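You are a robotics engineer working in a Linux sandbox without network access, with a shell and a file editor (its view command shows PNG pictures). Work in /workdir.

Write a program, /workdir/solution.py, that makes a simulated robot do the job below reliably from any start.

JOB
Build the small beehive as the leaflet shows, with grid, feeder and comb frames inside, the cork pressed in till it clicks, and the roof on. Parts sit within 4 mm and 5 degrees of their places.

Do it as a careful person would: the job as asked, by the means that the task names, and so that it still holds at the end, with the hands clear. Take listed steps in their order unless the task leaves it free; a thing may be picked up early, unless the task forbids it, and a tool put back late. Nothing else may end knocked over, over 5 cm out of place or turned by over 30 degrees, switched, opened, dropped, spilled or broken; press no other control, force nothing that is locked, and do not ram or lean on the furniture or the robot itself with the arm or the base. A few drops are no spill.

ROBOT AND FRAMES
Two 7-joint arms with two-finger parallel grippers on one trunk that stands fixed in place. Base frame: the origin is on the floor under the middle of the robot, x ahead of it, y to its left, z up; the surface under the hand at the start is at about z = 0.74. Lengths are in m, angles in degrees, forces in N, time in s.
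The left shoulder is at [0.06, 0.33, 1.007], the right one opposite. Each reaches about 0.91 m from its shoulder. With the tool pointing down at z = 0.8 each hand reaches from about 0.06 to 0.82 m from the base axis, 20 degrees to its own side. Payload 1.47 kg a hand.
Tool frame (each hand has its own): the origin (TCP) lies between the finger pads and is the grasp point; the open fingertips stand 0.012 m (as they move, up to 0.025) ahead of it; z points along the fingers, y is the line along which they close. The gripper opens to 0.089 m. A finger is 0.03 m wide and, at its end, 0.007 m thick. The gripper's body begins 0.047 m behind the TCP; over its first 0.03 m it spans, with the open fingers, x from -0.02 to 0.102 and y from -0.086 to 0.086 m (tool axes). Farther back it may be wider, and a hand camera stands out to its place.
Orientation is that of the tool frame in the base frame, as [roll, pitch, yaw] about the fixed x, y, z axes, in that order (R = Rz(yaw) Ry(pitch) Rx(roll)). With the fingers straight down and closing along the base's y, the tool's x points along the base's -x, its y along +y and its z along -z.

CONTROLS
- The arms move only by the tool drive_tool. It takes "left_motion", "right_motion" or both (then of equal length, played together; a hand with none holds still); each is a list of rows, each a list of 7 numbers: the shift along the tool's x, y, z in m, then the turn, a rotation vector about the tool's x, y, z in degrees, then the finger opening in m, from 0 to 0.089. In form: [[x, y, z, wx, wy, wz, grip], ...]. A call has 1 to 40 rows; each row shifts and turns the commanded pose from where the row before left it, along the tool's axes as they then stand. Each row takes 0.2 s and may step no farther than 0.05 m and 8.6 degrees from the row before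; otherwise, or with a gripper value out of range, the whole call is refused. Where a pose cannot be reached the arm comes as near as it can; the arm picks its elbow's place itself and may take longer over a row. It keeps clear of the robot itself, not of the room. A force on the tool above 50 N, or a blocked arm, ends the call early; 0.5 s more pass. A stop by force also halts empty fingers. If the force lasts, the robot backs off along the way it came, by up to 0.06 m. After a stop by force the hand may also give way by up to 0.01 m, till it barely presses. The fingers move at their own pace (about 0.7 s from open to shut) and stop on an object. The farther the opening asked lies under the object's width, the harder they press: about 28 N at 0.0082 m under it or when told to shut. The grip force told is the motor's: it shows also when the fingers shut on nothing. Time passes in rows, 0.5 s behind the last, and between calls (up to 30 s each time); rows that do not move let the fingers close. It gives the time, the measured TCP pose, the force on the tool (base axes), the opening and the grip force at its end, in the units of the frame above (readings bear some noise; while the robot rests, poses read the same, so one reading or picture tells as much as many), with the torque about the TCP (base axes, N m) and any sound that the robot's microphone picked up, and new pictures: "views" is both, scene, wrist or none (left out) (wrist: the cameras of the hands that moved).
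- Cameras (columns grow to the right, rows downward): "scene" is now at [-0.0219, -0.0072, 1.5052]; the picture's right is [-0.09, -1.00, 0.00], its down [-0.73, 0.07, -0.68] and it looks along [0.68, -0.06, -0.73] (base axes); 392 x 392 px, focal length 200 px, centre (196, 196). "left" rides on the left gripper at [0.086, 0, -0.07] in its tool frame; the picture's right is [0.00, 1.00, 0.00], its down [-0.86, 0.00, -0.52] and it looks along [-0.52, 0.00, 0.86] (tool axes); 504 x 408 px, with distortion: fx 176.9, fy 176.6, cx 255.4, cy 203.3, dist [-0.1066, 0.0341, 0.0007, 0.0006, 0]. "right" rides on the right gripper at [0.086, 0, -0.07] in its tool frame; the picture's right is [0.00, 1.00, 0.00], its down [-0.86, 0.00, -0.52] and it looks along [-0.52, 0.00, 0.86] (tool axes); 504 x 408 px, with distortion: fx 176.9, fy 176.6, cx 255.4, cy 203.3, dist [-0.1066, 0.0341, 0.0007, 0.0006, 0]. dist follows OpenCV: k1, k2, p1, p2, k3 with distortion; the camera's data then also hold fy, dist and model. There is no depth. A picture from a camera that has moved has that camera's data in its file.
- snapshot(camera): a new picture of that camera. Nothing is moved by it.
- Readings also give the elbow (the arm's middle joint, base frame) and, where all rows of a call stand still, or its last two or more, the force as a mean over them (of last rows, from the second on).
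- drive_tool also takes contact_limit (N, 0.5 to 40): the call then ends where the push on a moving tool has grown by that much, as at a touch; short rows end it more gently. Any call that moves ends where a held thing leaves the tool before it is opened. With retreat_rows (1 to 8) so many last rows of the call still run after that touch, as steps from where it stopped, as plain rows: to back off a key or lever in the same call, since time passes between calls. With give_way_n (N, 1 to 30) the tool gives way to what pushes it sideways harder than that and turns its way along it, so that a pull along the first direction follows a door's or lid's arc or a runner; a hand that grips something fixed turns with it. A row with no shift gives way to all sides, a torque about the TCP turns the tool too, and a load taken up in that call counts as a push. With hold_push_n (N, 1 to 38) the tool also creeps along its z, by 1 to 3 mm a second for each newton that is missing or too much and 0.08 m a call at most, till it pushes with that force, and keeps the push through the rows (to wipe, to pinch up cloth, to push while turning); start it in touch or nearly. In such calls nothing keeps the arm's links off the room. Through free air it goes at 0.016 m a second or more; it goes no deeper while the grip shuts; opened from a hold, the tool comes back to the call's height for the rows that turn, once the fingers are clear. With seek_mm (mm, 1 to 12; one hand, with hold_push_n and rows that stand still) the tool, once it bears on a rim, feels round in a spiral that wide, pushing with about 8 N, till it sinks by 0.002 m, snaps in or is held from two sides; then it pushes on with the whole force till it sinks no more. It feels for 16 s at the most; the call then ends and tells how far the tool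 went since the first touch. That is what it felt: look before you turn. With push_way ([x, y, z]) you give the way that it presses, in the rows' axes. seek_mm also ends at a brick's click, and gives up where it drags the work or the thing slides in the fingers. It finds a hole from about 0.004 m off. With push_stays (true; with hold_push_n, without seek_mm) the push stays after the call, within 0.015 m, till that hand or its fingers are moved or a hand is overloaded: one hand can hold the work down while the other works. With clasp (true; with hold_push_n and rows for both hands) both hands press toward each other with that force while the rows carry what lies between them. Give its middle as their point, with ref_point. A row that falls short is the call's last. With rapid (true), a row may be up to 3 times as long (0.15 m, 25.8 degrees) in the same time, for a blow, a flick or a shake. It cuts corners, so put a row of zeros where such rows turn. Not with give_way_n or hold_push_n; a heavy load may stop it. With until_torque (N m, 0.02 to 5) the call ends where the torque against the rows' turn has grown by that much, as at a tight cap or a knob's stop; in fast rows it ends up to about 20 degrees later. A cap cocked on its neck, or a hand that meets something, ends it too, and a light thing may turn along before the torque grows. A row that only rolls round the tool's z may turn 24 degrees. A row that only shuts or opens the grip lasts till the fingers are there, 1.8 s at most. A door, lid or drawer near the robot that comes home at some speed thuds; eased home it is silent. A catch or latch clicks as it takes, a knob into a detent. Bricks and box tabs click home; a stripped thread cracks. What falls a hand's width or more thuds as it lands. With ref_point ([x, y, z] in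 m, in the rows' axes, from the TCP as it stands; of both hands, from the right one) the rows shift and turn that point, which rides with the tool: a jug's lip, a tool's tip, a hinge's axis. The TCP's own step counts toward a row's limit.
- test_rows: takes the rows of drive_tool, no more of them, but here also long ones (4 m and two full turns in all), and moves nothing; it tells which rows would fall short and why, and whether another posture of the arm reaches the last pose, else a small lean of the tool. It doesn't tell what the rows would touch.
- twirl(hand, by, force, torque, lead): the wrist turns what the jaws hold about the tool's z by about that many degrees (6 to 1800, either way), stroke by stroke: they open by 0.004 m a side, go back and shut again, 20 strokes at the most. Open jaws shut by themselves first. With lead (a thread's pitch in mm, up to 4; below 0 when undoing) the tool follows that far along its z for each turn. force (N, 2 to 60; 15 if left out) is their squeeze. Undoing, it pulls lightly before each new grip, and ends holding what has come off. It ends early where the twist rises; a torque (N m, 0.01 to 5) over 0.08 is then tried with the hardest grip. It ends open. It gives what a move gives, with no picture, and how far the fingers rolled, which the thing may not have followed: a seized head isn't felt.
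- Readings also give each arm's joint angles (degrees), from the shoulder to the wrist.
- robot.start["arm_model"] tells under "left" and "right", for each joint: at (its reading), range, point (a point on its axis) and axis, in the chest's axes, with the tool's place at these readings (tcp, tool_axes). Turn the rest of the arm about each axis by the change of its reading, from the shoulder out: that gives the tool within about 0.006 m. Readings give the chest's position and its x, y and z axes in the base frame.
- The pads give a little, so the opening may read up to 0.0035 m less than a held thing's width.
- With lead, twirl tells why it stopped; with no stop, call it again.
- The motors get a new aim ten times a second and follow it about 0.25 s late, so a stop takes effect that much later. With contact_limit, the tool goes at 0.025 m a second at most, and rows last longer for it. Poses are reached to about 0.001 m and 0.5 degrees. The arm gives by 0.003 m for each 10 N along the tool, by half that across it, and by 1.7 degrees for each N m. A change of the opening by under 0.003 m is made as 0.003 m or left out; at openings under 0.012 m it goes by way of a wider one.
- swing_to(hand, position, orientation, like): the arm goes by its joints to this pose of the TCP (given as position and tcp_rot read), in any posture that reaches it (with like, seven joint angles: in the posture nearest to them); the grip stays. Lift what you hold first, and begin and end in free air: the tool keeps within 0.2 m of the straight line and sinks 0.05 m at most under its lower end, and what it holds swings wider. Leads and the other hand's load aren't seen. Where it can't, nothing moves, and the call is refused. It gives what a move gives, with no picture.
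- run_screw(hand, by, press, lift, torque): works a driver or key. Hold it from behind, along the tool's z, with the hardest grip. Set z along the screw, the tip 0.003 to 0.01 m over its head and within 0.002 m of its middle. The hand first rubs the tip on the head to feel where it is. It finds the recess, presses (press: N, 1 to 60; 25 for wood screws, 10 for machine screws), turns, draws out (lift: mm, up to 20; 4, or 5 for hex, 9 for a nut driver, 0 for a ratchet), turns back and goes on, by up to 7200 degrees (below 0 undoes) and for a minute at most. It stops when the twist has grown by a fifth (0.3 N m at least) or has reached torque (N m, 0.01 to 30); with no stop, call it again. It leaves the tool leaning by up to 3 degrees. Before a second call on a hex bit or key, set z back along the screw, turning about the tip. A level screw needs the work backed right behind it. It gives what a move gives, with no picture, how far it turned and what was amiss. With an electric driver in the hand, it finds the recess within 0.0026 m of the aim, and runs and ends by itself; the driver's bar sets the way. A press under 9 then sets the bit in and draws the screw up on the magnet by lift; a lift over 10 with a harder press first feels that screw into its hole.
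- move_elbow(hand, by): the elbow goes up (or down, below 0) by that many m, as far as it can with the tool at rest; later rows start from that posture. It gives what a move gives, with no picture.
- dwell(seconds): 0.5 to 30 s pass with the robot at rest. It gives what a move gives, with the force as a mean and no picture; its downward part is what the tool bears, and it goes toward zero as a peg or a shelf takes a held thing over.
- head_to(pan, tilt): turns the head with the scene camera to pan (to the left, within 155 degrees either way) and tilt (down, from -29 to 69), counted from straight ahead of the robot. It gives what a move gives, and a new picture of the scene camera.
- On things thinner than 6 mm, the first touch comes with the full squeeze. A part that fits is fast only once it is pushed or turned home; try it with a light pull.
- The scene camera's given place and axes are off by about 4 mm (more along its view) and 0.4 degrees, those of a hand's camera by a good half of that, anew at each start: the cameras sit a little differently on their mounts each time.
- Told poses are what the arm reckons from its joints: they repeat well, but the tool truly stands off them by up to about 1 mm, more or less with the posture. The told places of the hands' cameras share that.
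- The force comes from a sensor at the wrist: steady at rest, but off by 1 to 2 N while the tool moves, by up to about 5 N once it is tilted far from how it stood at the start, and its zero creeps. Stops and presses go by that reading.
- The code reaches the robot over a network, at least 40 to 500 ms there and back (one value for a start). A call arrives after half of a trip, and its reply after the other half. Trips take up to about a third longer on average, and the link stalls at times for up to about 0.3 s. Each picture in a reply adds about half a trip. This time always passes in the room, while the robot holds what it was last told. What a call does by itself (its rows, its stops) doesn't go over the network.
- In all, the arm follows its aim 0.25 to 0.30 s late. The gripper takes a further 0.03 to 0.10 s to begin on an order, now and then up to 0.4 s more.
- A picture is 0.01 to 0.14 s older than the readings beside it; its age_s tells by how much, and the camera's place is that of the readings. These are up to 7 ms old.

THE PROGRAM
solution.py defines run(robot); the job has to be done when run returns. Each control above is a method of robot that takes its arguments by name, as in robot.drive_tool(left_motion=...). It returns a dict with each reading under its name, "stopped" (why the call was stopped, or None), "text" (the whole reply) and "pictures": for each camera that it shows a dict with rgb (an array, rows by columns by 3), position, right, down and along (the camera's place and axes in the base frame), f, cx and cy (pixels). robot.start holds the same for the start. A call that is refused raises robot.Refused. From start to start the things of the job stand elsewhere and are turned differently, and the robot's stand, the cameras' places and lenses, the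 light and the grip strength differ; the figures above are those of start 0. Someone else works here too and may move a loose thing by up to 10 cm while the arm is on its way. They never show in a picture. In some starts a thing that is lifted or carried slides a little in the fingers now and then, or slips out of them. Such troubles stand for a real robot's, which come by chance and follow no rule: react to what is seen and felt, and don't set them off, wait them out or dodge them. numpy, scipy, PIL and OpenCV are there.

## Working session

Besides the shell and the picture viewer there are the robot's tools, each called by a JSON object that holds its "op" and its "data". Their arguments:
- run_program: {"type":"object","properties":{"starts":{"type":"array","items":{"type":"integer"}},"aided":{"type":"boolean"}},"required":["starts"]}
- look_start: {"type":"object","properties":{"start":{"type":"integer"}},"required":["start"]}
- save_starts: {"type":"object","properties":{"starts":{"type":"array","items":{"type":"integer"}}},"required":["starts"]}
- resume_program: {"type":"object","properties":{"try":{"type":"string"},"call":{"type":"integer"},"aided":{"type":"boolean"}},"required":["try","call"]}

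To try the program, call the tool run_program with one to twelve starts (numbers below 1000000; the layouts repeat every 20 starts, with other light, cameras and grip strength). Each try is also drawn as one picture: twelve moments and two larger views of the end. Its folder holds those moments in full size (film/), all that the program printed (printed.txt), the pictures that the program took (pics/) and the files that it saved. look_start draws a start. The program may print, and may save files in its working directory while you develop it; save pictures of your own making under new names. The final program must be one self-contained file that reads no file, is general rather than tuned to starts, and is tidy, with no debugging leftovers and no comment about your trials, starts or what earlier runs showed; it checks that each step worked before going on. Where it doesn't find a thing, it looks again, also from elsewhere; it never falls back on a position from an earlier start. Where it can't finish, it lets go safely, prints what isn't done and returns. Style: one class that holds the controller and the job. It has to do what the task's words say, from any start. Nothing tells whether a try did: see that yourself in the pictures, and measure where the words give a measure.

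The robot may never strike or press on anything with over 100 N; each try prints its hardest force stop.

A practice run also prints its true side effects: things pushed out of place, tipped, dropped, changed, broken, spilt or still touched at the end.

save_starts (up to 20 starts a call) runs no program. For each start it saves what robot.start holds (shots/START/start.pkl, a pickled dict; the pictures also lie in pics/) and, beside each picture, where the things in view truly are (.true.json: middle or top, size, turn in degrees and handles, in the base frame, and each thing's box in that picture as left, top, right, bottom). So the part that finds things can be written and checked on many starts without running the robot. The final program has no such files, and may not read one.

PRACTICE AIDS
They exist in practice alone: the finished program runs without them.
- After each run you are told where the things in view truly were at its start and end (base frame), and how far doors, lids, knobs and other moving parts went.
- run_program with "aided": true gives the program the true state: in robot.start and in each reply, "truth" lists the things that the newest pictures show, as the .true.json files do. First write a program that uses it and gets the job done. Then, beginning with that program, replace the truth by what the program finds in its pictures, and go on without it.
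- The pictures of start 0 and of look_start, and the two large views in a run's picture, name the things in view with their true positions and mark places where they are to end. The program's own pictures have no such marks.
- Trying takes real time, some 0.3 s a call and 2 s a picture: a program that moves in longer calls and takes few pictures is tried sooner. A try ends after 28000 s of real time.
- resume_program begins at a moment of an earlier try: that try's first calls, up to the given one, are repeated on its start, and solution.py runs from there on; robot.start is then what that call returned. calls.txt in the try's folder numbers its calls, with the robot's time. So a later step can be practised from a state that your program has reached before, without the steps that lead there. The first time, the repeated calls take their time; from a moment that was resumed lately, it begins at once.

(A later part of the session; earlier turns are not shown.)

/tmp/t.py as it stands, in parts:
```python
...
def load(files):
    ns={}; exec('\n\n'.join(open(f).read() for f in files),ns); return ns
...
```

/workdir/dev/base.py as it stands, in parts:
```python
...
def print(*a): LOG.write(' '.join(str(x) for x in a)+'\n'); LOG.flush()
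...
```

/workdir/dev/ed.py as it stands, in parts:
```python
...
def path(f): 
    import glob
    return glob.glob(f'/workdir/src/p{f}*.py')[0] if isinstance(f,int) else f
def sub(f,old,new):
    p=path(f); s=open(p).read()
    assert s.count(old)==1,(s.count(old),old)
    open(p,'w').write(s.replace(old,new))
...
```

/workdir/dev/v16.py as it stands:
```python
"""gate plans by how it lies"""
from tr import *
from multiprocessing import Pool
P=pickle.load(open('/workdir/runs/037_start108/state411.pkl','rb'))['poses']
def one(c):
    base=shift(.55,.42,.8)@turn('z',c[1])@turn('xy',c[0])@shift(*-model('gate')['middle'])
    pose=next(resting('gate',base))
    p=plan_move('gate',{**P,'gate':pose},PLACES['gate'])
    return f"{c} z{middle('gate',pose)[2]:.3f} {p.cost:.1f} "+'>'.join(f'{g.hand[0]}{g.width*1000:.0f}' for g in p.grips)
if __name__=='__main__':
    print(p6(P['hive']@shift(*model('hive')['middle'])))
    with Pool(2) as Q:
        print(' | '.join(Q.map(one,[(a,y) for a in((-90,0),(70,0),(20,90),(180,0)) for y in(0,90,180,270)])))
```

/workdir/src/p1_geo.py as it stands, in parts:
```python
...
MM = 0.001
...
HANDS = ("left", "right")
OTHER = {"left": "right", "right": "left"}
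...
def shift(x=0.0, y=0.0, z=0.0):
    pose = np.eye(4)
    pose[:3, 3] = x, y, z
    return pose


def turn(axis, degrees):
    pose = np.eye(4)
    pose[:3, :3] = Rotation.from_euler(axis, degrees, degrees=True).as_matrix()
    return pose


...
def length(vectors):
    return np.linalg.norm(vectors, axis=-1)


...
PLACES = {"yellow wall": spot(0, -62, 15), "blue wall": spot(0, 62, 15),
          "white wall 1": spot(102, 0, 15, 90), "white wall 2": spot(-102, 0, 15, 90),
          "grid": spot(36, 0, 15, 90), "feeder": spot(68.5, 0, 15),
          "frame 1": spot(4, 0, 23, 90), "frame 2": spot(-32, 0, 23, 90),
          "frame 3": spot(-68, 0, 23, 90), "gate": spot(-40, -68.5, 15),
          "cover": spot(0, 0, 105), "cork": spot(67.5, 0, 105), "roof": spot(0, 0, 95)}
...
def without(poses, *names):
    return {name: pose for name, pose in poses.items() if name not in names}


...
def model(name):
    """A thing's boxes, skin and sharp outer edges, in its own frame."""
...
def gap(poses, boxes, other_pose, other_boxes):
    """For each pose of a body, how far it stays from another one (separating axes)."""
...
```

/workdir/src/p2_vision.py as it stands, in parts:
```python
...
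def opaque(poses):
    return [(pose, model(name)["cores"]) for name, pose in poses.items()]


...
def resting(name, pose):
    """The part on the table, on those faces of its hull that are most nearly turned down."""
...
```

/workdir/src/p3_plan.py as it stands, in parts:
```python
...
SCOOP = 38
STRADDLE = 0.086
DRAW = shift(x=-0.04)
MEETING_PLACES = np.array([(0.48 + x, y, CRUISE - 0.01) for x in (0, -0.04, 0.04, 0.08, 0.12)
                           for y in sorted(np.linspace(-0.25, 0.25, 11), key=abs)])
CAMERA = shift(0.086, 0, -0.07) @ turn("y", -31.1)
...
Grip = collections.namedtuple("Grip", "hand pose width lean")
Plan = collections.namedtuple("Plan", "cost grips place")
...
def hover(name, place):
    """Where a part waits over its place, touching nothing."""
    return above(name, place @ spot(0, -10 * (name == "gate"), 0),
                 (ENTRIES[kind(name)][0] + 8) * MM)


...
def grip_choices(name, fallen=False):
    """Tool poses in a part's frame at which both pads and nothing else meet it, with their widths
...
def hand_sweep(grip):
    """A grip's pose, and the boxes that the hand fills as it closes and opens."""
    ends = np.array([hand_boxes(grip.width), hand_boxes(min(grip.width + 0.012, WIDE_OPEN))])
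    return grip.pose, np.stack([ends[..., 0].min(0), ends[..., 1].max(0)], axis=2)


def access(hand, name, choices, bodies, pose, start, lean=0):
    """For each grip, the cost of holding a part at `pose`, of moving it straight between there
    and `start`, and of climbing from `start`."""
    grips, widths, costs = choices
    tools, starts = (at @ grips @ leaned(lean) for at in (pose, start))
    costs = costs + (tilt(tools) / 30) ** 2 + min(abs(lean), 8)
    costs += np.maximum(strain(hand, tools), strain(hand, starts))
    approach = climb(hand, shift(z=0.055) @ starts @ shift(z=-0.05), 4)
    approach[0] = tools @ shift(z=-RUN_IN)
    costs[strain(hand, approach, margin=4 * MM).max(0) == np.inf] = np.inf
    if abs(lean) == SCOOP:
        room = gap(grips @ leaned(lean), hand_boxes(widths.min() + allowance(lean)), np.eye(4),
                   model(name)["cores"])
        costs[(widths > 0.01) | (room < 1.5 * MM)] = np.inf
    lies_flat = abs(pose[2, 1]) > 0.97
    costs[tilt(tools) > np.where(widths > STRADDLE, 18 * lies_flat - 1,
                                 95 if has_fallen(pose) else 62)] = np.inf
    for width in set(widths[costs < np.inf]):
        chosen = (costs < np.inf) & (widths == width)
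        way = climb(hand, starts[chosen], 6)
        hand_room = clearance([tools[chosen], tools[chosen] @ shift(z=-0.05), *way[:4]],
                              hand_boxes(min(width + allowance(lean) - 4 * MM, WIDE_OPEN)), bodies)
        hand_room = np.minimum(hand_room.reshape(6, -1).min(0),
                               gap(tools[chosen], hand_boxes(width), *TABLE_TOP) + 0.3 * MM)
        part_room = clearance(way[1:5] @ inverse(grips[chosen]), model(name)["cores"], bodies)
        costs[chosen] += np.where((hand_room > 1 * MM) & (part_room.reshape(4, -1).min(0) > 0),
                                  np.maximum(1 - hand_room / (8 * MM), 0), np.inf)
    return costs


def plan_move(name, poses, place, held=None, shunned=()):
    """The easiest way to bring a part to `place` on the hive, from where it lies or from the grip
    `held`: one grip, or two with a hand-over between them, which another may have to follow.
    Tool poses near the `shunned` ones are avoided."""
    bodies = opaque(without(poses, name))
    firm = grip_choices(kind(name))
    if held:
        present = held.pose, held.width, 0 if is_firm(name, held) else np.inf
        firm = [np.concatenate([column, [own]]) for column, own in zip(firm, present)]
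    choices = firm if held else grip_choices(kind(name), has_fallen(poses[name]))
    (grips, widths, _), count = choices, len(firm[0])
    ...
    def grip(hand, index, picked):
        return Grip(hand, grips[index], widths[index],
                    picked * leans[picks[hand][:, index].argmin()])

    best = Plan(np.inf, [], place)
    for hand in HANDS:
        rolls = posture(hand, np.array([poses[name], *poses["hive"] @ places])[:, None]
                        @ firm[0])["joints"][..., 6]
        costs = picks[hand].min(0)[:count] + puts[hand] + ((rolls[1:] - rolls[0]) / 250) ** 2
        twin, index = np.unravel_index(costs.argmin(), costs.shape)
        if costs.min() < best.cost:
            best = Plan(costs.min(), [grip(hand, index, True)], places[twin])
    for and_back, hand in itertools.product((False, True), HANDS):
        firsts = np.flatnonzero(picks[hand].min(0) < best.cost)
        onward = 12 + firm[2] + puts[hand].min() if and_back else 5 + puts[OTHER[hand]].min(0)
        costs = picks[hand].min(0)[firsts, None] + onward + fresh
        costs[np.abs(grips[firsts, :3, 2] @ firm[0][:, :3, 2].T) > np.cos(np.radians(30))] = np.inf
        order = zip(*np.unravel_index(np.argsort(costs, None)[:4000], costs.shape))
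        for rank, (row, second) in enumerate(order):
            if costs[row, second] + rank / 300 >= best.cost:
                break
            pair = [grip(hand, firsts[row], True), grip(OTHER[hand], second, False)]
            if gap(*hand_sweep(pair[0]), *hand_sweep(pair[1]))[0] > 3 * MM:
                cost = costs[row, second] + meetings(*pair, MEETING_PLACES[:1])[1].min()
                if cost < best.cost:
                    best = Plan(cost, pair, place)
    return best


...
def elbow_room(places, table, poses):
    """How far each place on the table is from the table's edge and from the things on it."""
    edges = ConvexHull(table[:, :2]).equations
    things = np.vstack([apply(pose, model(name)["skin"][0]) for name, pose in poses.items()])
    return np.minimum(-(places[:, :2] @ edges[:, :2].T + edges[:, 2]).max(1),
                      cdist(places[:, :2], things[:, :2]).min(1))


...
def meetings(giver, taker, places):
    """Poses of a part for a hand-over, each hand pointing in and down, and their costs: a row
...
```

```bash
cd /workdir; cat dev/hook.py dev/build.sh dev/ed.py dev/stress.sh dev/stress.py; cat runs/050_start408/printed.txt; ls runs | tail -30; grep -n "" runs/050_start408/calls.txt | sed -n '395,490p' | cut -c1-140
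```

```text
# ===== dev logging =====
import pickle, time, traceback, os
np.set_printoptions(suppress=True,linewidth=200)
_LOG=open('log.txt','w'); _N=[0]; _T=[0.0]; _B=[None]; _M=[0]
def log(*a): _LOG.write(f'[{_N[0]} {_T[0]:.0f}s] '+' '.join(str(x) for x in a)+'\n'); _LOG.flush()
def p6(T): return '('+' '.join(f'{v:.1f}' for v in np.r_[T[:3,3]*1000,Rotation.from_matrix(T[:3,:3]).as_rotvec(degrees=True)])+')'
def _wrap(name,after=None,before=None):
    if not hasattr(HiveBuilder,name): return
    f=getattr(HiveBuilder,name)
    def g(self,*a,**k):
        _B[0]=self
        c=before(self,*a,**k) if before else None
        r=f(self,*a,**k)
        if after: after(self,r,c,*a,**k)
        return r
    setattr(HiveBuilder,name,g)
class _Robot:
    def __init__(s,r): s._r=r; s.start=r.start; s.Refused=r.Refused
    def __getattr__(s,n):
        def f(**k):
            _N[0]+=1
            try: r=getattr(s._r,n)(**k)
            except s.Refused as e: log('REFUSED',n,e); raise
            _T[0]=r.get('time_s',_T[0]); _X['last']=n
            if 'right_elbow' in r and _B[0] is not None and _B[0].table is not None:
                tb=_B[0].table.min(0); _X['stack']=min(_X.get('stack',(9,)),(round(float(length(np.maximum(np.array(r['right_elbow'])-[tb[0]-.435,tb[1]+.235,1.125],0))),3),_N[0],r['right_elbow']))
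            if n=='test_rows': log('   test',r['text'][:200].replace('\n',' / ')); return r
            h=k.get('hand') or ('left' if 'left_motion' in k else 'right' if 'right_motion' in k else None)
            odd=[l for l in r['text'].split('\n') if l and not l.startswith(('left_','right_','chest','head pan','time_s','stops so far','left joints allow','right joints allow'))]
            if h: log('   .',n[:5],h[0],len(k.get(h+'_motion',[])),{a:b for a,b in k.items() if np.isscalar(b) and a!='hand'} or '',r[h+'_position'],'F',r[h+'_force'],'M',r[h+'_moment'],'w',r[h+'_grip_width'])
            if r['stopped'] or (odd and n not in('snapshot','head_to')): log('   . !' if len(odd)==1 and 'as much as was asked' in odd[0] else '  !',' / '.join(odd).replace('; the commanded pose now lies on the row\'s line, as far along as the tool got','')[:500],[x for x in r if x not in s.start and not x.startswith(('left','right','stop'))])
            if n=='snapshot': _X.setdefault('truth',[]).append(r.get('truth') or [])
            return r
        return f
_X={}
def _pack(views): return [{**{k:v for k,v in w.items() if k not in('likeness','image')},'image':np.clip(w['image']+.5,0,255).astype(np.uint8)} for w in views]
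def _state(s): return {k:__import__('copy').deepcopy(v) for k,v in vars(s).items() if k not in('robot','reading')}
_ag=agreement; _S={}
def agreement(views,name,poses,*a):
    r=_ag(views,name,poses,*a); _S[name]=r; _S['views']=[v['pose'] for v in views]; _S['poses']=poses; return r
def _m_after(s,r,c,names,views,*a,**k):
    names=list(names)[::-1]
    if len(views)>3: return
    _M[0]+=1
    pickle.dump({'views':_pack(views),'posed':_S['views'],'fitted':_S['poses'],'before':c,'after':_state(s),'names':names,'reading':{k:v for k,v in s.reading.items() if k!='pictures'},'args':(a,k)},open(f'm{_M[0]:03d}.pkl','wb'))
    log(f' m{_M[0]}',''.join(v['camera'][0] for v in views),*[f'| {n} {_S.get(n) or 0:.2f} {p6(inverse(c["poses"][n])@_S["poses"][n])}' for n in names],'' if r else 'FAIL')
_wrap('measure',_m_after,lambda s,*a,**k:_state(s))
def _f_after(s,r,c,name,views,*a,**k):
    if _X.get('fv') is not views:
        _X['fv']=views; _M[0]+=1; pickle.dump({'views':_pack(views),'before':c,'after':_state(s),'names':[name],'args':(a,k),'reading':{k:v for k,v in s.reading.items() if k!='pictures'}},open(f'm{_M[0]:03d}.pkl','wb'))
    log(f' find m{_M[0]}',name,r,p6(s.poses[name]@shift(*model(name)['middle'])) if r else '',f'{_ag(views,name,s.poses) or 0:.2f}' if r else '')
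_wrap('find',_f_after,lambda s,*a,**k:_state(s))
_wrap('calibrate',lambda s,r,c,v:log(' mounts',*[p6(m) for m in s.mounts.values()]))
_wrap('lower',lambda s,r,c,h,n,seat,*a,**k:log(' lower',n,'from',c,'to',p6(inverse(seat)@s.poses[n]),'F',s.reading[h+'_force']),lambda s,h,n,seat,*a,**k:p6(inverse(seat)@s.poses[n]))
_TN={'hive floor':'hive','yellow hive wall':'yellow wall','blue hive wall':'blue wall','white hive wall':'white wall','red queen grid':'grid','comb frame':'frame','green entrance gate':'gate','bee feeder':'feeder','inner cover':'cover','hive roof':'roof','cork':'cork'}
def _truth(s,n,place):
    th=sum(_X.get('truth',[])[-2:],[]); H=[t for t in th if t['name']=='hive floor']; P=[t for t in th if _TN.get(t['name'])==kind(n)]
    if not H or not P: return '-'
    h=s.poses['hive'].copy(); h[:3,3]=np.array(H[0]['centre'])-h[:3,:3]@model('hive')['middle']; h[2,3]=TABLE
    t=min(P,key=lambda t:length(np.array(t['centre'])-middle(n,s.poses[n])))
    return f"{((apply(inverse(h@place),np.array(t['centre']))-model(n)['middle'])*1000).round(1)} yaw {(t['yaw']-H[0]['yaw']+45)%90-45:.0f} tilt {t.get('tilt')}"
_wrap('in_place',lambda s,r,c,n,place,slack=1:log('INPLACE' if 1<slack<2 else ' seated' if _X.get('last')=='snapshot' else ' felt',n,r,p6(inverse(s.poses['hive']@place)@s.poses[n]),'truth',_truth(s,n,place)))
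_wrap('take',lambda s,r,c,n,g:log(' took',n,'w',s.width(g.hand),'force',s.reading[g.hand+'_grasp_force']))
def _step(s,step,*a):
    if len(s.built)>LAST: raise Setback('enough')
    log('STEP',step,'cpu',round(time.process_time())); pickle.dump(_state(s),open(f'state{_N[0]}.pkl','wb'))
_wrap('install',None,_step)
_in=HiveBuilder.install; HiveBuilder.install=lambda s,step:_in(s,step) if list(PLACES).index(step)>=len(s.built) else None
_pm=plan_move
def plan_move(name,poses,place,*a,**k):
    p=_pm(name,poses,place,*a,**k)
    log(' plan',name,f'{p.cost:.1f}',*[f'{g.hand} w{g.width*1000:.0f} lean{g.lean} {p6(g.pose)}' for g in p.grips]); return p
_cp=cork_pose
def cork_pose(views,poses):
    p=_cp(views,poses); _M[0]+=1; st={**_state(_B[0]),'poses':{**poses,'cork':p}}
    pickle.dump({'views':_pack(views),'before':_state(_B[0]),'after':st},open(f'm{_M[0]:03d}.pkl','wb')); log(f' inspect m{_M[0]}',len(views),p6(p@shift(z=.012)),'axis',p[:3,2].round(2),f"{_ag(views,'cork',st['poses']):.2f}"); return p
_lr=low_route
def low_route(hand,*a):
    w=_lr(hand,*a); log(' route',None if w is None else len(w)); return w
_wrap('swing',None,lambda s,h,g:distance(s.tool(h),g)<0.004 and angle_between(s.tool(h),g)<3 and log(' drift',(posture(h,g)['joints']-s.reading[h+'_joint angles']).round()))
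def _la(s,*a): pickle.dump(_state(s),open(f'state{_N[0]}.pkl','wb'))
_wrap('look_again',None,_la)
_si=Setback.__init__
def _sinit(self,*a): _si(self,*a); log('SETBACK',*a)
Setback.__init__=_sinit
RESUME=None; LOOK=True; LAST=99
def run(robot):
    b=HiveBuilder(_Robot(robot))
    if RESUME:
        vars(b).update(pickle.loads(RESUME)); HiveBuilder.survey=lambda s:(s.look_again(list(PLACES)[len(s.built)]),len(s.built)==11 and s.inspect_cork()) if LOOK else None
    try: b.run()
    except Exception: log(traceback.format_exc()); print(traceback.format_exc()[-600:])
    log('END',b.built,'cpu',round(time.process_time()),'stack',_X.get('stack'))
#!/bin/bash
# build.sh dev [statefile] | final
cd /workdir
python3 - "$@" <<'P'
import sys,glob
s='\n\n'.join(open(f).read() for f in sorted(glob.glob('src/p*.py')))
if sys.argv[1]=='dev':
    s+=open('dev/hook.py').read()
    if len(sys.argv)>2: s+='\nRESUME=%r\n'%open(sys.argv[2],'rb').read()
compile(s,'solution.py','exec')
open('solution.py','w').write(s); print(len(s.split('\n')),'lines')
P
"""tiny edit helper: sub(file, old, new)"""
import re
def path(f): 
    import glob
    return glob.glob(f'/workdir/src/p{f}*.py')[0] if isinstance(f,int) else f
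def sub(f,old,new):
    p=path(f); s=open(p).read()
    assert s.count(old)==1,(s.count(old),old)
    open(p,'w').write(s.replace(old,new))
def fun(f,name,new):
    """replace a function or method by name"""
    p=path(f); L=open(p).read().split('\n')
    i=[k for k,l in enumerate(L) if re.match(rf'\s{{0,4}}def {name}\(',l)]; assert len(i)==1,(name,i); i=i[0]
    ind=len(L[i])-len(L[i].lstrip()); j=i+1
    while j<len(L) and (not L[j].strip() or len(L[j])-len(L[j].lstrip())>ind): j+=1
    if new:
        while not L[j-1].strip(): j-=1
    open(p,'w').write('\n'.join(L[:i]+(new.strip('\n').split('\n') if new else [])+L[j:]))
#!/bin/bash
# stress.sh "{2:(0.3,0.7)}" seed [state]: dev build that drops the parts of these steps on the way to the hive
cd /workdir; dev/build.sh dev $3; sed "s/%STEPS%/$1/; s/%SEED%/$2/" dev/stress.py >> solution.py

# forced drops (dev only)
DROP_P=1; DROP_STEPS=%STEPS%; DROP_SEED=%SEED%
_fe=HiveBuilder.ferry; _dropped=set()
def _ferry_drop(s,h,*stops):
    k=len(s.built); name=s.held[h][0]
    if k in _dropped or k not in DROP_STEPS or (name=='gate' and len(stops)<2) or s.held[h][2]>STRADDLE: return _fe(s,h,*stops)
    _dropped.add(k)
    r=np.random.default_rng([DROP_SEED,k,int(abs(s.robot.start['left_position'][0])*1e4)]); f=r.uniform(*DROP_STEPS[k])
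    way=low_route(h,*s.held[h][:2],[s.tool(h),*stops],s.poses)
    if way is None or r.uniform()>DROP_P: return _fe(s,h,*stops)
    s.drive(h,way[:int(f*len(way))+1]); s.held.clear(); log('FORCED DROP',name,round(f,2),p6(s.poses[name]))
    s.set_fingers(h,s.width(h)+0.006); s.call('dwell',seconds=1.0)
    raise Setback(f'the {name} was dropped on purpose')
HiveBuilder.ferry=_ferry_drop
Setback: the frame 2 has left the fingers.
Setback: the gate has left the fingers.
Setback: the gate has left the fingers.
Setback: the left hand was held up.
Setback: the gate lay where it could not be gripped.
Setback: the left hand was held up.
Setback: the gate lay where it could not be gripped.
Setback: the gate lay where it could not be gripped.
Setback: the gate lay where it could not be gripped.
Setback: the gate lay where it could not be gripped.
Setback: the gate lay where it could not be gripped.
Setback: the gate lay where it could not be gripped.
Setback: the gate lay where it could not be gripped.
Stopped: the gate could not be built in. Not done: gate, cover, cork, roof.
046_start202
046_start203
046_start204
046_start205
046_start206
046_start207
046_start208
046_start209
047_start203
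048_start203
049_start310
049_start311
049_start312
049_start313
049_start314
049_start315
049_start316
049_start317
049_start318
049_start319
050_start400
050_start401
050_start402
050_start403
050_start404
050_start405
050_start406
050_start407
050_start408
050_start409
395:395 910.1 s swing_to
396:396 912.4 s swing_to
397:397 914.8 s swing_to
398:398 915.1 s snapshot
399:399 918.1 s swing_to
400:400 918.5 s snapshot
401:401 921.8 s swing_to
402:402 922.2 s snapshot
403:403 925.5 s swing_to
404:404 926.0 s snapshot
405:405 929.9 s swing_to
406:406 933.8 s swing_to
407:407 934.2 s snapshot
408:408 938.2 s drive_tool
409:409 940.7 s swing_to
410:410 953.1 s swing_to
411:411 955.5 s swing_to
412:412 958.5 s drive_tool
413:413 958.8 s snapshot
414:414 960.6 s drive_tool
415:415 963.1 s drive_tool
416:416 963.5 s snapshot
417:417 966.7 s drive_tool
418:418 968.1 s drive_tool
419:419 969.6 s drive_tool
420:420 971.2 s drive_tool
421:421 972.5 s drive_tool
422:422 976.1 s drive_tool
423:423 977.9 s drive_tool
424:424 980.5 s swing_to
425:425 981.9 s head_to
426:426 982.4 s snapshot
427:427 985.8 s swing_to
428:428 986.2 s snapshot
429:429 989.9 s swing_to
430:430 990.2 s snapshot
431:431 992.6 s swing_to
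432:432 993.0 s snapshot
433:433 996.3 s swing_to
434:434 996.8 s snapshot
435:435 1000.7 s swing_to
436:436 1004.5 s swing_to
437:437 1004.9 s snapshot
438:438 1008.1 s drive_tool
439:439 1011.4 s swing_to
440:440 1013.2 s swing_to
441:441 1013.6 s snapshot
442:442 1016.7 s swing_to
443:443 1017.1 s snapshot
444:444 1019.7 s swing_to
445:445 1020.1 s snapshot
446:446 1023.5 s swing_to
447:447 1023.9 s snapshot
448:448 1027.8 s swing_to
449:449 1031.7 s swing_to
450:450 1032.0 s snapshot
451:451 1035.3 s drive_tool
452:452 1037.9 s swing_to
453:453 1058.5 s swing_to
454:454 1060.9 s swing_to
455:455 1064.6 s drive_tool
456:456 1065.0 s snapshot
457:457 1066.8 s drive_tool
458:458 1069.3 s drive_tool
459:459 1069.6 s snapshot
460:460 1072.8 s drive_tool
461:461 1074.4 s drive_tool
462:462 1075.9 s drive_tool
463:463 1078.8 s drive_tool
464:464 1081.7 s drive_tool
465:465 1083.1 s drive_tool
466:466 1086.0 s drive_tool
467:467 1087.7 s drive_tool
468:468 1090.7 s swing_to
469:469 1092.1 s head_to
470:470 1092.7 s snapshot
471:471 1096.2 s swing_to
472:472 1096.6 s snapshot
473:473 1099.6 s swing_to
474:474 1100.1 s snapshot
475:475 1102.5 s swing_to
476:476 1103.0 s snapshot
477:477 1106.4 s swing_to
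478:478 1106.8 s snapshot
479:479 1110.7 s swing_to
480:480 1114.5 s swing_to
481:481 1114.9 s snapshot
482:482 1118.1 s drive_tool
483:483 1120.8 s swing_to
484:484 1122.4 s swing_to
485:485 1122.8 s snapshot
486:486 1126.0 s swing_to
487:487 1126.4 s snapshot
488:488 1128.9 s swing_to
489:489 1129.3 s snapshot
490:490 1132.6 s swing_to
```

```bash
cd /workdir/dev; export OMP_NUM_THREADS=1 OPENBLAS_NUM_THREADS=1 PYTHONPATH=.:$PYTHONPATH
python - <<'E'
from ed import *
sub(3,'''    for and_back, hand in itertools.product((False, True), HANDS):
        firsts = np.flatnonzero(picks[hand].min(0) < best.cost)
        onward = 12 + firm[2] + puts[hand].min() if and_back else 5 + puts[OTHER[hand]].min(0)
        costs = picks[hand].min(0)[firsts, None] + onward + fresh
''','''    for further, hand in itertools.product(range(3), HANDS):
        firsts = np.flatnonzero(picks[hand].min(0) < best.cost)
        lasts = puts[hand if further == 1 else OTHER[hand]].min(0)
        onward = 5 + (7 * further + firm[2] + lasts.min() if further else lasts)
        costs = picks[hand].min(0)[firsts, None] + onward + fresh
''')
sub(3,'''            if gap(*hand_sweep(pair[0]), *hand_sweep(pair[1]))[0] > 3 * MM:
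                cost = costs[row, second] + meetings(*pair, MEETING_PLACES[:1])[1].min()
''','''            if leave_room(*pair):
                cost = costs[row, second] + meetings(*pair, MEETING_PLACES[:1])[1].min()
                if further == 1 and not leave_room(pair[1], grip(hand, lasts.argmin(), False)):
                    cost += 4
''')
sub(3,'''def access(hand''','''def leave_room(first, second):
    """Whether two grips on one part can be closed and opened without the hands touching."""
    return gap(*hand_sweep(first), *hand_sweep(second))[0] > 3 * MM


def access(hand''')
sub(3,'with a hand-over between them, which another may have to follow.','with a hand-over between them, which others may have to follow.')
E
cat > v18.py <<'E'
"""chains of hand-overs for a fallen part, over layouts and places: v18.py part"""
from tr import *
from multiprocessing import Pool
name=sys.argv[1]; N=int(sys.argv[2]); k=list(PLACES).index(name)
def states():
    out={}
    for f in sorted(glob.glob('/workdir/runs/04[59]_start*/state*.pkl')+glob.glob('/workdir/runs/037_start*/state*.pkl')):
        s=pickle.load(open(f,'rb')); lay=int(f.split('start')[1].split('/')[0])%20
        if len(s['built'])==k and not s['held'] and lay not in out: out[lay]=s
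    return out
S=states()
def chain(P):
    t=time.process_time(); p=plan_move(name,P,PLACES[name]); t=time.process_time()-t; out=[f'{p.cost:.0f}']
    if not p.grips: return 'NONE',t
    g=p.grips[0]
    for n in range(5):
        out.append(f'{g.hand[0]}{g.width*1000:.0f}')
        p=plan_move(name,P,PLACES[name],Grip(g.hand,g.pose,g.width,0))
        if len(p.grips)==1: return ' '.join(out)+(' LONG' if n>3 else ''),t
        if not p.grips: return ' '.join(out)+' STUCK',t
        g=p.grips[1]
    return ' '.join(out)+' LOOP',t
def one(c):
    lay,i=c; s=S[lay]; r=np.random.default_rng(c); P=s['poses']
    T=s['table'][(elbow_room(s['table'],s['table'],without(P,name))>model(name)['size'].max()/2+.02)&(length(s['table'][:,:2])<.78)]
    at=T[r.integers(len(T))]; a=[(-90,0),(70,0),(20,90),(180,0)][i%4] if name=='gate' else [(-90,0),(90,0)][i%2]
    base=shift(*at[:2],.8)@turn('z',r.uniform(0,360))@turn('xy',a)@shift(*-model(name)['middle'])
    pose=next(resting(name,base)); c,t=chain({**P,name:pose})
    return f"{lay}/{i} {at[:2].round(2)} {c} ({t:.0f}s)"
if __name__=='__main__':
    with Pool(2) as Q:
        for lay in sorted(S): print(' | '.join(Q.map(one,[(lay,i) for i in range(N)])),flush=True)
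E
python v16.py; time python v18.py gate 4
```

```text
[ 605.4 -151.   808.9   -0.    -0.1  105.4]
((-90, 0), 0) z0.752 20.0 l18>r3 | ((-90, 0), 90) z0.752 20.0 l18>r3 | ((-90, 0), 180) z0.752 20.0 l18>r3 | ((-90, 0), 270) z0.752 20.0 l18>r3 | ((70, 0), 0) z0.744 6.2 l44>r18 | ((70, 0), 90) z0.744 6.8 l44>r18 | ((70, 0), 180) z0.744 6.2 l44>r18 | ((70, 0), 270) z0.744 6.2 l44>r18 | ((20, 90), 0) z0.762 6.5 l3>r18 | ((20, 90), 90) z0.762 6.5 l3>r18 | ((20, 90), 180) z0.762 6.5 l3>r18 | ((20, 90), 270) z0.762 6.5 l3>r18 | ((180, 0), 0) z0.774 7.0 l3>r18 | ((180, 0), 90) z0.774 7.0 l3>r18 | ((180, 0), 180) z0.774 7.0 l3>r18 | ((180, 0), 270) z0.774 7.0 l3>r18
0/0 [0.46 0.48] 20 l18 r3 l44 r18 (1s) | 0/1 [0.46 0.04] 6 l44 r18 (4s) | 0/2 [0.54 0.5 ] 6 l3 r18 (1s) | 0/3 [0.42 0.04] 6 l44 r18 (3s)
1/0 [ 0.38 -0.08] 5 l18 (4s) | 1/1 [ 0.38 -0.04] 6 l44 r18 (3s) | 1/2 [0.32 0.4 ] 5 l3 r18 (2s) | 1/3 [ 0.36 -0.1 ] 6 r44 l18 (3s)
2/0 [0.6  0.46] 12 l18 r3 l18 (1s) | 2/1 [ 0.54 -0.12] 6 l44 r18 (3s) | 2/2 [ 0.48 -0.02] 5 r3 l18 (3s) | 2/3 [0.5 0.5] 6 l44 r18 (2s)
3/0 [0.34 0.38] 13 l18 r3 l18 (1s) | 3/1 [0.58 0.4 ] 6 l44 r18 (1s) | 3/2 [0.46 0.38] 5 l3 r18 (2s) | 3/3 [ 0.34 -0.1 ] 6 l44 r18 (3s)
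4/0 [0.44 0.44] 6 r18 (2s) | 4/1 [ 0.64 -0.22] 7 r44 l18 (2s) | 4/2 [ 0.68 -0.26] 7 r3 l18 (2s) | 4/3 [ 0.68 -0.28] 8 r3 l18 (1s)
5/0 [0.62 0.34] 12 l18 r3 l18 (1s) | 5/1 [ 0.4  -0.26] 6 l44 r18 (3s) | 5/2 [0.66 0.36] 6 l3 r18 (1s) | 5/3 [0.56 0.4 ] 6 l44 r18 (1s)
6/0 [ 0.36 -0.04] 5 l18 (4s) | 6/1 [ 0.36 -0.6 ] 6 r44 l18 (1s) | 6/2 [0.68 0.24] 5 l3 r18 (2s) | 6/3 [ 0.4 -0.6] 6 r44 l18 (2s)
7/0 [0.44 0.4 ] 5 l18 (2s) | 7/1 [0.5  0.38] 6 l44 r18 (2s) | 7/2 [0.76 0.06] 6 l3 r18 (2s) | 7/3 [0.68 0.34] 6 l44 r18 (1s)
8/0 [0.48 0.44] NONE (1s) | 8/1 [0.6  0.46] NONE (1s) | 8/2 [ 0.42 -0.6 ] NONE (1s) | 8/3 [0.42 0.4 ] NONE (1s)
9/0 [ 0.34 -0.14] 5 l18 (4s) | 9/1 [ 0.5  -0.56] 6 r44 l18 (2s) | 9/2 [ 0.42 -0.62] 5 r3 l18 (2s) | 9/3 [0.34 0.52] 6 l44 r18 (2s)
10/0 [0.36 0.5 ] 5 l18 (2s) | 10/1 [0.42 0.58] 6 l44 r18 (1s) | 10/2 [0.4  0.58] 5 l3 r18 (2s) | 10/3 [ 0.38 -0.6 ] 6 r44 l18 (1s)
11/0 [ 0.62 -0.34] NONE (2s) | 11/1 [ 0.42 -0.26] NONE (2s) | 11/2 [ 0.62 -0.34] NONE (2s) | 11/3 [ 0.42 -0.6 ] NONE (1s)
12/0 [0.52 0.04] NONE (4s) | 12/1 [0.6  0.48] NONE (1s) | 12/2 [0.72 0.04] NONE (2s) | 12/3 [0.58 0.04] NONE (2s)
13/0 [0.52 0.48] 5 l18 (1s) | 13/1 [0.54 0.5 ] 6 l44 r18 (1s) | 13/2 [ 0.44 -0.62] 5 r3 l18 (2s) | 13/3 [ 0.42 -0.62] 6 r44 l18 (1s)
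14/0 [ 0.5  -0.56] 5 r18 (2s) | 14/1 [ 0.44 -0.62] 6 r44 l18 (1s) | 14/2 [0.58 0.4 ] 5 l3 r18 (2s) | 14/3 [0.48 0.42] 6 l44 r18 (2s)
15/0 [0.58 0.48] 19 l18 r3 l18 r3 l18 LOOP (1s) | 15/1 [0.38 0.44] 6 l44 r18 (1s) | 15/2 [0.34 0.48] 6 l3 r18 (2s) | 15/3 [0.5  0.44] 6 l3 r18 (1s)
16/0 [0.74 0.22] 16 r18 l3 r18 (2s) | 16/1 [0.36 0.02] 6 l44 r18 (4s) | 16/2 [ 0.4  -0.24] 5 l3 r18 (4s) | 16/3 [0.42 0.48] 6 l44 r18 (1s)
17/0 [0.58 0.42] 5 l18 (2s) | 17/1 [ 0.36 -0.58] 6 r44 l18 (1s) | 17/2 [0.56 0.44] 5 l3 r18 (2s) | 17/3 [ 0.66 -0.28] 6 r44 l18 (3s)
18/0 [0.54 0.44] 19 l18 r3 l18 r3 l18 LOOP (1s) | 18/1 [0.58 0.44] 6 l44 r18 (1s) | 18/2 [ 0.42 -0.12] 6 l3 r18 (4s) | 18/3 [ 0.42 -0.04] 6 l44 r18 (3s)
19/0 [0.34 0.06] 5 l18 (4s) | 19/1 [ 0.34 -0.04] 6 l44 r18 (4s) | 19/2 [ 0.32 -0.62] 5 r3 l18 (2s) | 19/3 [0.34 0.52] 6 l44 r18 (2s)
real	2m20.460s
user	4m2.194s
sys	0m14.780s
```

```bash
cd /workdir/dev; export OMP_NUM_THREADS=1 OPENBLAS_NUM_THREADS=1 PYTHONPATH=.:$PYTHONPATH
cat > v19.py <<'E'
import sys; sys.argv[1:]=['gate','1']
from v18 import *
for lay,at in((15,(.58,.48)),(18,(.54,.44)),(0,(.46,.48)),(16,(.74,.22)),(2,(.6,.46))):
    P=S[lay]['poses']; pose=next(resting(name,shift(*at,.8)@turn('xy',(-90,0))@shift(*-model(name)['middle']))); P={**P,name:pose}
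    p=plan_move(name,P,PLACES[name]); print(lay,round(p.cost,1),[(g.hand,g.width,p6(g.pose)[:3],g.pose[:3,2].round(2),g.pose[:3,0].round(2)) for g in p.grips])
    firm=grip_choices(name); bodies=opaque(without(P,name))
    for hand in HANDS:
        pt=access(hand,name,firm,bodies,P['hive']@PLACES[name],P['hive']@hover(name,PLACES[name]))
        for i in np.argsort(pt)[:2]:
            if pt[i]<np.inf:
                f=Grip(hand,firm[0][i],firm[1][i],0)
                ok=[j for j in np.argsort(firm[2]) if leave_room(f,Grip(hand,firm[0][j],firm[1][j],0))]
                ok2=[j for j in ok if leave_room(p.grips[-1],Grip(hand,firm[0][j],firm[1][j],0))]
                print('  put',hand,firm[1][i],p6(firm[0][i])[:3],firm[0][i][:3,2].round(2),firm[0][i][:3,0].round(2),round(pt[i],1),len(ok),len(ok2),[(firm[1][j],firm[2][j].round(2)) for j in ok2[:3]])
E
python v19.py 2>&1 | sed 's/np.float64//g; s/array//g'
```

```text
15 19.4 [('left', (0.018000000000000002), ([ -0., -32.,  57.]), ([ 0.,  1., -0.]), ([0., 0., 1.])), ('right', (0.003), ([27.,  0., 18.]), ([-0.97,  0.  , -0.26]), ([-0.26,  0.  ,  0.97]))]
  put right 0.018000000000000002 [ -0.  -24.6  76.8] [ 0.    0.13 -0.99] [-0.   -0.99 -0.13] 0.4 667 2 [((0.003), (0.0)), ((0.003), (0.0))]
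  put right 0.018000000000000002 [ -0.  -27.2  76.3] [ 0.    0.26 -0.97] [-0.   -0.97 -0.26] 0.6 709 2 [((0.003), (0.0)), ((0.003), (0.0))]
18 19.4 [('left', (0.018000000000000002), ([ -0., -32.,  57.]), ([0., 1., 0.]), ([ 0.,  0., -1.])), ('right', (0.003), ([-2.6,  0. ,  1.7]), ([-0.61,  0.  ,  0.79]), ([0.79, 0.  , 0.61]))]
  put right 0.018000000000000002 [ -0.  -24.6  76.8] [ 0.    0.13 -0.99] [-0.   -0.99 -0.13] 0.4 667 18 [((0.044), (0.16)), ((0.044), (0.26)), ((0.044), (0.26))]
  put right 0.018000000000000002 [ -0.  -21.3  74.8] [ 0.    0.13 -0.99] [-0.   -0.99 -0.13] 0.6 579 0 []
0 19.5 [('left', (0.018000000000000002), ([ -0., -32.,  57.]), ([ 0.,  1., -0.]), ([0., 0., 1.])), ('right', (0.003), ([12. ,  0. , 12.5]), ([0., 0., 1.]), ([1., 0., 0.]))]
  put right 0.018000000000000002 [ -0.  -24.6  76.8] [ 0.    0.13 -0.99] [-0.   -0.99 -0.13] 0.5 667 0 []
  put right 0.018000000000000002 [ -0.  -21.3  74.8] [ 0.    0.13 -0.99] [-0.   -0.99 -0.13] 0.6 579 0 []
16 19.5 [('left', (0.018000000000000002), ([ -0., -32.,  57.]), ([ 0.,  1., -0.]), ([0., 0., 1.])), ('right', (0.003), ([-25.4,   0. ,   6.3]), ([0.87, 0.  , 0.5 ]), ([ 0.5 ,  0.  , -0.87]))]
  put right 0.018000000000000002 [ -0.  -24.6  76.8] [ 0.    0.13 -0.99] [0.   0.99 0.13] 0.4 641 15 [((0.003), (0.0)), ((0.003), (0.0)), ((0.003), (0.0))]
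  put right 0.018000000000000002 [ -0.  -24.6  76.8] [ 0.    0.13 -0.99] [-0.   -0.99 -0.13] 0.4 667 16 [((0.003), (0.0)), ((0.003), (0.0)), ((0.003), (0.0))]
2 5.1 [('left', (0.018000000000000002), ([ -0. , -37.9,  69.2]), ([ 0.  ,  0.79, -0.61]), ([-0.  , -0.61, -0.79]))]
  put left 0.018000000000000002 [ -0.  -24.6  76.8] [ 0.    0.13 -0.99] [-0.   -0.99 -0.13] 0.4 667 602 [((0.003), (0.0)), ((0.003), (0.0)), ((0.003), (0.0))]
  put left 0.018000000000000002 [ -0.  -24.6  76.8] [ 0.    0.13 -0.99] [0.   0.99 0.13] 0.4 641 571 [((0.003), (0.0)), ((0.003), (0.0)), ((0.003), (0.0))]
  put right 0.018000000000000002 [ -0.  -24.6  76.8] [ 0.    0.13 -0.99] [-0.   -0.99 -0.13] 0.4 667 602 [((0.003), (0.0)), ((0.003), (0.0)), ((0.003), (0.0))]
  put right 0.018000000000000002 [ -0.  -24.6  76.8] [ 0.    0.13 -0.99] [0.   0.99 0.13] 0.4 641 571 [((0.003), (0.0)), ((0.003), (0.0)), ((0.003), (0.0))]
```

```bash
cd /workdir/dev; export OMP_NUM_THREADS=1 OPENBLAS_NUM_THREADS=1 PYTHONPATH=.:$PYTHONPATH
python - <<'E'
from ed import *
sub(3,'''        onward = 5 + (7 * further + firm[2] + lasts.min() if further else lasts)
''','''        onward = 5 + (7 * further + firm[2] + lasts.min() if further else lasts)
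        apart = length((firm[0] - firm[0][lasts.argmin()])[:, :3, 3])
        third = grip(hand, lasts.argmin() if further == 1 else apart.argmax(), False)
''')
sub(3,'''                cost = costs[row, second] + meetings(*pair, MEETING_PLACES[:1])[1].min()
                if further == 1 and not leave_room(pair[1], grip(hand, lasts.argmin(), False)):
                    cost += 4
''','''                cost = (costs[row, second] + meetings(*pair, MEETING_PLACES[:1])[1].min()
                        + 8 * (further and not leave_room(pair[1], third)))
''')
E
sed -i "s/\[i%4\] if name/[[0,1,0,2,0,3][i%6]] if name/" v18.py
python - <<'E'
from ed import *
sub('v18.py',"P=s['poses']\n","P=s['poses']\n    if lay in(8,11,12) and name=='gate': P={n:DRAW@p if n=='hive' or n in s['built'] else p for n,p in P.items()}\n")
E
time python v18.py gate 6
```

```text
0/0 [0.46 0.48] 28 l18 r3 l44 r18 (3s) | 0/1 [0.46 0.04] 6 l44 r18 (4s) | 0/2 [0.54 0.5 ] 27 l18 r3 l18 r3 l18 LOOP (3s) | 0/3 [0.42 0.04] 6 l3 r18 (3s) | 0/4 [0.38 0.02] 12 r18 l3 r18 (3s) | 0/5 [0.62 0.44] 6 l44 r18 (1s)
1/0 [ 0.38 -0.08] 5 l18 (5s) | 1/1 [ 0.38 -0.04] 6 l44 r18 (3s) | 1/2 [0.32 0.4 ] 6 r18 (2s) | 1/3 [ 0.36 -0.1 ] 5 l3 r18 (4s) | 1/4 [0.74 0.18] 13 l18 r3 l18 (2s) | 1/5 [0.44 0.46] 6 l44 r18 (2s)
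2/0 [0.6  0.46] 12 l18 r3 l18 (1s) | 2/1 [ 0.54 -0.12] 6 l44 r18 (3s) | 2/2 [ 0.48 -0.02] 6 l18 (3s) | 2/3 [0.5 0.5] 5 l3 r18 (2s) | 2/4 [0.58 0.46] 6 l18 (2s) | 2/5 [0.62 0.44] 6 l44 r18 (2s)
3/0 [0.34 0.38] 13 l18 r3 l18 (2s) | 3/1 [0.58 0.4 ] 6 l44 r18 (2s) | 3/2 [0.46 0.38] 5 l18 (2s) | 3/3 [ 0.34 -0.1 ] 5 r3 l18 (4s) | 3/4 [ 0.34 -0.68] 5 r18 (2s) | 3/5 [ 0.4  -0.66] 6 r44 l18 (2s)
4/0 [0.44 0.44] 6 r18 (2s) | 4/1 [ 0.64 -0.22] 7 r44 l18 (3s) | 4/2 [ 0.68 -0.26] 12 r18 l3 r18 (2s) | 4/3 [ 0.68 -0.28] 7 r3 l18 (2s) | 4/4 [ 0.74 -0.24] 12 r18 l3 r18 (1s) | 4/5 [ 0.46 -0.56] 8 r3 l18 (2s)
5/0 [0.62 0.34] 12 l18 r3 l18 (1s) | 5/1 [ 0.4  -0.26] 6 l44 r18 (4s) | 5/2 [0.66 0.36] 5 l18 (2s) | 5/3 [0.56 0.4 ] 6 l3 r18 (2s) | 5/4 [0.4  0.36] 5 l18 (2s) | 5/5 [0.72 0.26] 7 l3 r18 (1s)
6/0 [ 0.36 -0.04] 5 l18 (4s) | 6/1 [ 0.36 -0.6 ] 6 r44 l18 (1s) | 6/2 [0.68 0.24] 5 l18 (2s) | 6/3 [ 0.4 -0.6] 5 r3 l18 (2s) | 6/4 [ 0.52 -0.54] 5 r18 (2s) | 6/5 [ 0.4  -0.04] 6 l44 r18 (5s)
7/0 [0.44 0.4 ] 5 l18 (2s) | 7/1 [0.5  0.38] 6 l44 r18 (2s) | 7/2 [0.76 0.06] NONE (2s) | 7/3 [0.68 0.34] 5 l3 r18 (2s) | 7/4 [0.64 0.3 ] 6 r18 (2s) | 7/5 [0.36 0.32] 6 l44 r18 (2s)
8/0 [0.54 0.44] 28 l18 r3 l18 r3 l18 LOOP (3s) | 8/1 [0.62 0.46] 6 l44 r18 (1s) | 8/2 [ 0.42 -0.6 ] 13 r18 l3 r18 (1s) | 8/3 [0.52 0.4 ] 6 l3 r18 (1s) | 8/4 [0.5  0.42] 28 l18 r3 l44 r18 (4s) | 8/5 [ 0.46 -0.26] 7 l3 r18 (3s)
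9/0 [ 0.34 -0.14] 5 l18 (4s) | 9/1 [ 0.5  -0.56] 6 r44 l18 (2s) | 9/2 [ 0.42 -0.62] 5 r18 (2s) | 9/3 [0.34 0.52] 5 l3 r18 (2s) | 9/4 [0.46 0.56] 6 l18 (2s) | 9/5 [0.54 0.52] 6 l44 r18 (2s)
10/0 [0.36 0.5 ] 5 l18 (2s) | 10/1 [0.42 0.58] 6 l44 r18 (2s) | 10/2 [0.4  0.58] 6 l18 (2s) | 10/3 [ 0.38 -0.6 ] 6 r3 l18 (2s) | 10/4 [ 0.4 -0.5] 5 r18 (2s) | 10/5 [0.36 0.52] 6 l44 r18 (2s)
11/0 [ 0.64 -0.34] 13 r18 l3 r18 (2s) | 11/1 [ 0.46 -0.26] 8 l44 r18 (3s) | 11/2 [ 0.64 -0.34] 13 r18 l3 r18 (2s) | 11/3 [ 0.42 -0.6 ] 21 r3 l44 r18 (3s) | 11/4 [ 0.44 -0.04] 13 r18 l3 r18 (4s) | 11/5 [0.62 0.46] 7 l44 r18 (1s)
12/0 [0.6  0.04] 6 l18 (4s) | 12/1 [0.44 0.5 ] 6 l44 r18 (1s) | 12/2 [0.68 0.06] 6 l18 (2s) | 12/3 [0.68 0.04] 6 l3 r18 (3s) | 12/4 [ 0.74 -0.24] 19 r18 l3 r18 (2s) | 12/5 [ 0.42 -0.08] 6 r44 l18 (4s)
13/0 [0.52 0.48] 5 l18 (1s) | 13/1 [0.54 0.5 ] 6 l44 r18 (1s) | 13/2 [ 0.44 -0.62] 6 r18 (2s) | 13/3 [ 0.42 -0.62] 5 r3 l18 (2s) | 13/4 [0.42 0.44] 6 l18 (2s) | 13/5 [0.58 0.46] 6 l44 r18 (2s)
14/0 [ 0.5  -0.56] 5 r18 (2s) | 14/1 [ 0.44 -0.62] 6 r44 l18 (1s) | 14/2 [0.58 0.4 ] 6 l18 (2s) | 14/3 [0.48 0.42] 5 l3 r18 (2s) | 14/4 [ 0.46 -0.22] 5 r18 (3s) | 14/5 [ 0.42 -0.62] 6 r44 l18 (2s)
15/0 [0.58 0.48] 27 l18 r3 l18 r3 l18 LOOP (3s) | 15/1 [0.38 0.44] 6 l44 r18 (1s) | 15/2 [0.34 0.48] 15 r18 l3 r44 l3 r18 LONG (2s) | 15/3 [0.5  0.44] 6 l3 r18 (2s) | 15/4 [0.38 0.4 ] 14 r18 l3 r44 l3 r18 LONG (2s) | 15/5 [ 0.38 -0.18] 6 l44 r18 (3s)
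16/0 [0.74 0.22] 16 r18 l3 r18 (2s) | 16/1 [0.36 0.02] 6 l44 r18 (4s) | 16/2 [ 0.4  -0.24] 13 r18 l3 r18 (3s) | 16/3 [0.42 0.48] 5 l3 r18 (2s) | 16/4 [0.42 0.46] 28 l18 r3 l18 r3 l18 LOOP (4s) | 16/5 [0.74 0.12] 7 l44 r18 (2s)
17/0 [0.58 0.42] 5 l18 (2s) | 17/1 [ 0.36 -0.58] 6 r44 l18 (1s) | 17/2 [0.56 0.44] 5 l18 (2s) | 17/3 [ 0.66 -0.28] 5 r3 l18 (3s) | 17/4 [0.5  0.46] 5 l18 (1s) | 17/5 [0.74 0.22] 6 l44 r18 (2s)
18/0 [0.54 0.44] 27 l18 r3 l18 r3 l18 LOOP (4s) | 18/1 [0.58 0.44] 6 l44 r18 (1s) | 18/2 [ 0.42 -0.12] 12 r18 l3 r18 (4s) | 18/3 [ 0.42 -0.04] 6 l3 r18 (4s) | 18/4 [0.6  0.42] 27 l18 r3 l44 r18 (3s) | 18/5 [ 0.44 -0.56] 20 r3 l18 r3 l18 r3 LOOP (2s)
19/0 [0.34 0.06] 5 l18 (4s) | 19/1 [ 0.34 -0.04] 6 l44 r18 (4s) | 19/2 [ 0.32 -0.62] 13 r18 l3 r18 (2s) | 19/3 [0.34 0.52] 5 l3 r18 (2s) | 19/4 [ 0.3  -0.64] 5 r18 (2s) | 19/5 [ 0.28 -0.54] 6 r44 l18 (2s)
real	4m27.743s
user	7m25.624s
sys	0m23.945s
```

```bash
cd /workdir/dev; export OMP_NUM_THREADS=1 OPENBLAS_NUM_THREADS=1 PYTHONPATH=.:$PYTHONPATH
cp src_bak13/p3_plan.py ../src/p3_plan.py
python - <<'E'
from ed import *
s=open(path(3)).read()
a=s.index('    for and_back, hand in'); b=s.index('    return best\n',a)
s=s[:a]+'''    onward = {hand: puts[hand].min(0) + fresh for hand in HANDS}
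    for further in range(3):
        if further:
            if best.cost <= 12 + min(map(np.min, picks.values())) + np.min([*onward.values()]):
                break
            onward = {hand: relay(hand, firm, onward[OTHER[hand]]) + fresh for hand in HANDS}
        for hand in HANDS:
            firsts = np.flatnonzero(picks[hand].min(0) < best.cost)
            costs = picks[hand].min(0)[firsts, None] + 5 + onward[OTHER[hand]]
            costs[np.abs(grips[firsts, :3, 2] @ firm[0][:, :3, 2].T) > IN_LINE] = np.inf
            order = zip(*np.unravel_index(np.argsort(costs, None)[:4000], costs.shape))
            for rank, (row, second) in enumerate(order):
                if costs[row, second] + rank / 300 >= best.cost:
                    break
                pair = [grip(hand, firsts[row], True), grip(OTHER[hand], second, False)]
                cost = costs[row, second] + hand_over_cost(*pair, 3 * MM)
                if cost < best.cost:
                    best = Plan(cost, pair, place)
'''+s[b:]
open(path(3),'w').write(s)
sub(3,'''def access(hand''','''def hand_over_cost(giver, taker, room):
    """How awkward a hand-over is; infinite if it leaves less than `room` between the hands."""
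    if (abs(giver.pose[:3, 2] @ taker.pose[:3, 2]) > IN_LINE
            or gap(*hand_sweep(giver), *hand_sweep(taker))[0] < room):
        return np.inf
    return meetings(giver, taker, MEETING_PLACES[:1])[1].min()


def relay(hand, choices, onward):
    """For each grip, the cost of going on by a hand-over, given the other hand's `onward` costs.
    Only a sample is tried out; all other grips count as doubtful."""
    grips, widths, own = choices
    costs = own + 7 + onward.min() + DOUBT
    takers = np.argsort(onward)[:np.sum(onward < onward.min() + DOUBT / 2)]
    for index in range(0, len(grips), len(grips) // 150 + 1):
        for taker in takers[::len(takers) // 16 + 1]:
            cost = hand_over_cost(Grip(hand, grips[index], widths[index], 0),
                                  Grip(OTHER[hand], grips[taker], widths[taker], 0), 5 * MM)
            if cost < DOUBT / 2:
                costs[index] = own[index] + 7 + onward[taker] + cost
                break
    return costs


def access(hand''')
sub(3,'with a hand-over between them, which another may have to follow.','with a hand-over between them, which others may have to follow.')
sub(3,'STRADDLE = 0.086\n','STRADDLE = 0.086\nIN_LINE = np.cos(np.radians(30))\nDOUBT = 10\n')
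E
time python v18.py gate 6 | sed 's/ | /\n/g' | awk '!/\] [5-8] /' | paste -sd'|'
```

```text
0/0 [0.46 0.48] 20 l18 r44 l3 r18 (2s)|0/2 [0.54 0.5 ] 20 l18 r44 l3 r18 (2s)|0/4 [0.38 0.02] 12 r18 l3 r18 (3s)|1/4 [0.74 0.18] 13 l18 r3 l18 (3s)|2/0 [0.6  0.46] 12 l18 r3 l18 (2s)|3/0 [0.34 0.38] 13 l18 r3 l18 (2s)|4/2 [ 0.68 -0.26] 12 r18 l3 r18 (2s)|4/4 [ 0.74 -0.24] 12 r18 l3 r18 (2s)|5/0 [0.62 0.34] 12 l18 r3 l18 (2s)|7/2 [0.76 0.06] NONE (2s)|8/0 [0.54 0.44] 20 l18 r44 l3 r18 (2s)|8/2 [ 0.42 -0.6 ] 13 r18 l3 r18 (1s)|8/4 [0.5  0.42] 20 l18 r44 l3 r18 (2s)|11/0 [ 0.64 -0.34] 13 r18 l3 r18 (2s)|11/2 [ 0.64 -0.34] 13 r18 l3 r18 (2s)|11/3 [ 0.42 -0.6 ] 19 r3 l3 r18 (2s)|11/4 [ 0.44 -0.04] 13 r18 l3 r18 (4s)|12/4 [ 0.74 -0.24] 19 r18 l3 r18 (2s)|15/0 [0.58 0.48] 20 l18 r44 l3 r18 (2s)|15/2 [0.34 0.48] 15 r18 l3 r18 (2s)|15/4 [0.38 0.4 ] 14 r18 l3 r18 (2s)|16/0 [0.74 0.22] 16 r18 l3 r18 (2s)|16/2 [ 0.4  -0.24] 13 r18 l3 r18 (3s)|16/4 [0.42 0.46] 20 l18 r44 l3 r18 (2s)|18/0 [0.54 0.44] 20 l18 r44 l3 r18 (2s)|18/2 [ 0.42 -0.12] 12 r18 l3 r18 (4s)|18/4 [0.6  0.42] 20 l18 r44 l3 r18 (2s)|18/5 [ 0.44 -0.56] NONE (3s)|19/2 [ 0.32 -0.62] 13 r18 l3 r18 (2s)
real	3m56.207s
user	6m44.181s
sys	0m22.860s
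```

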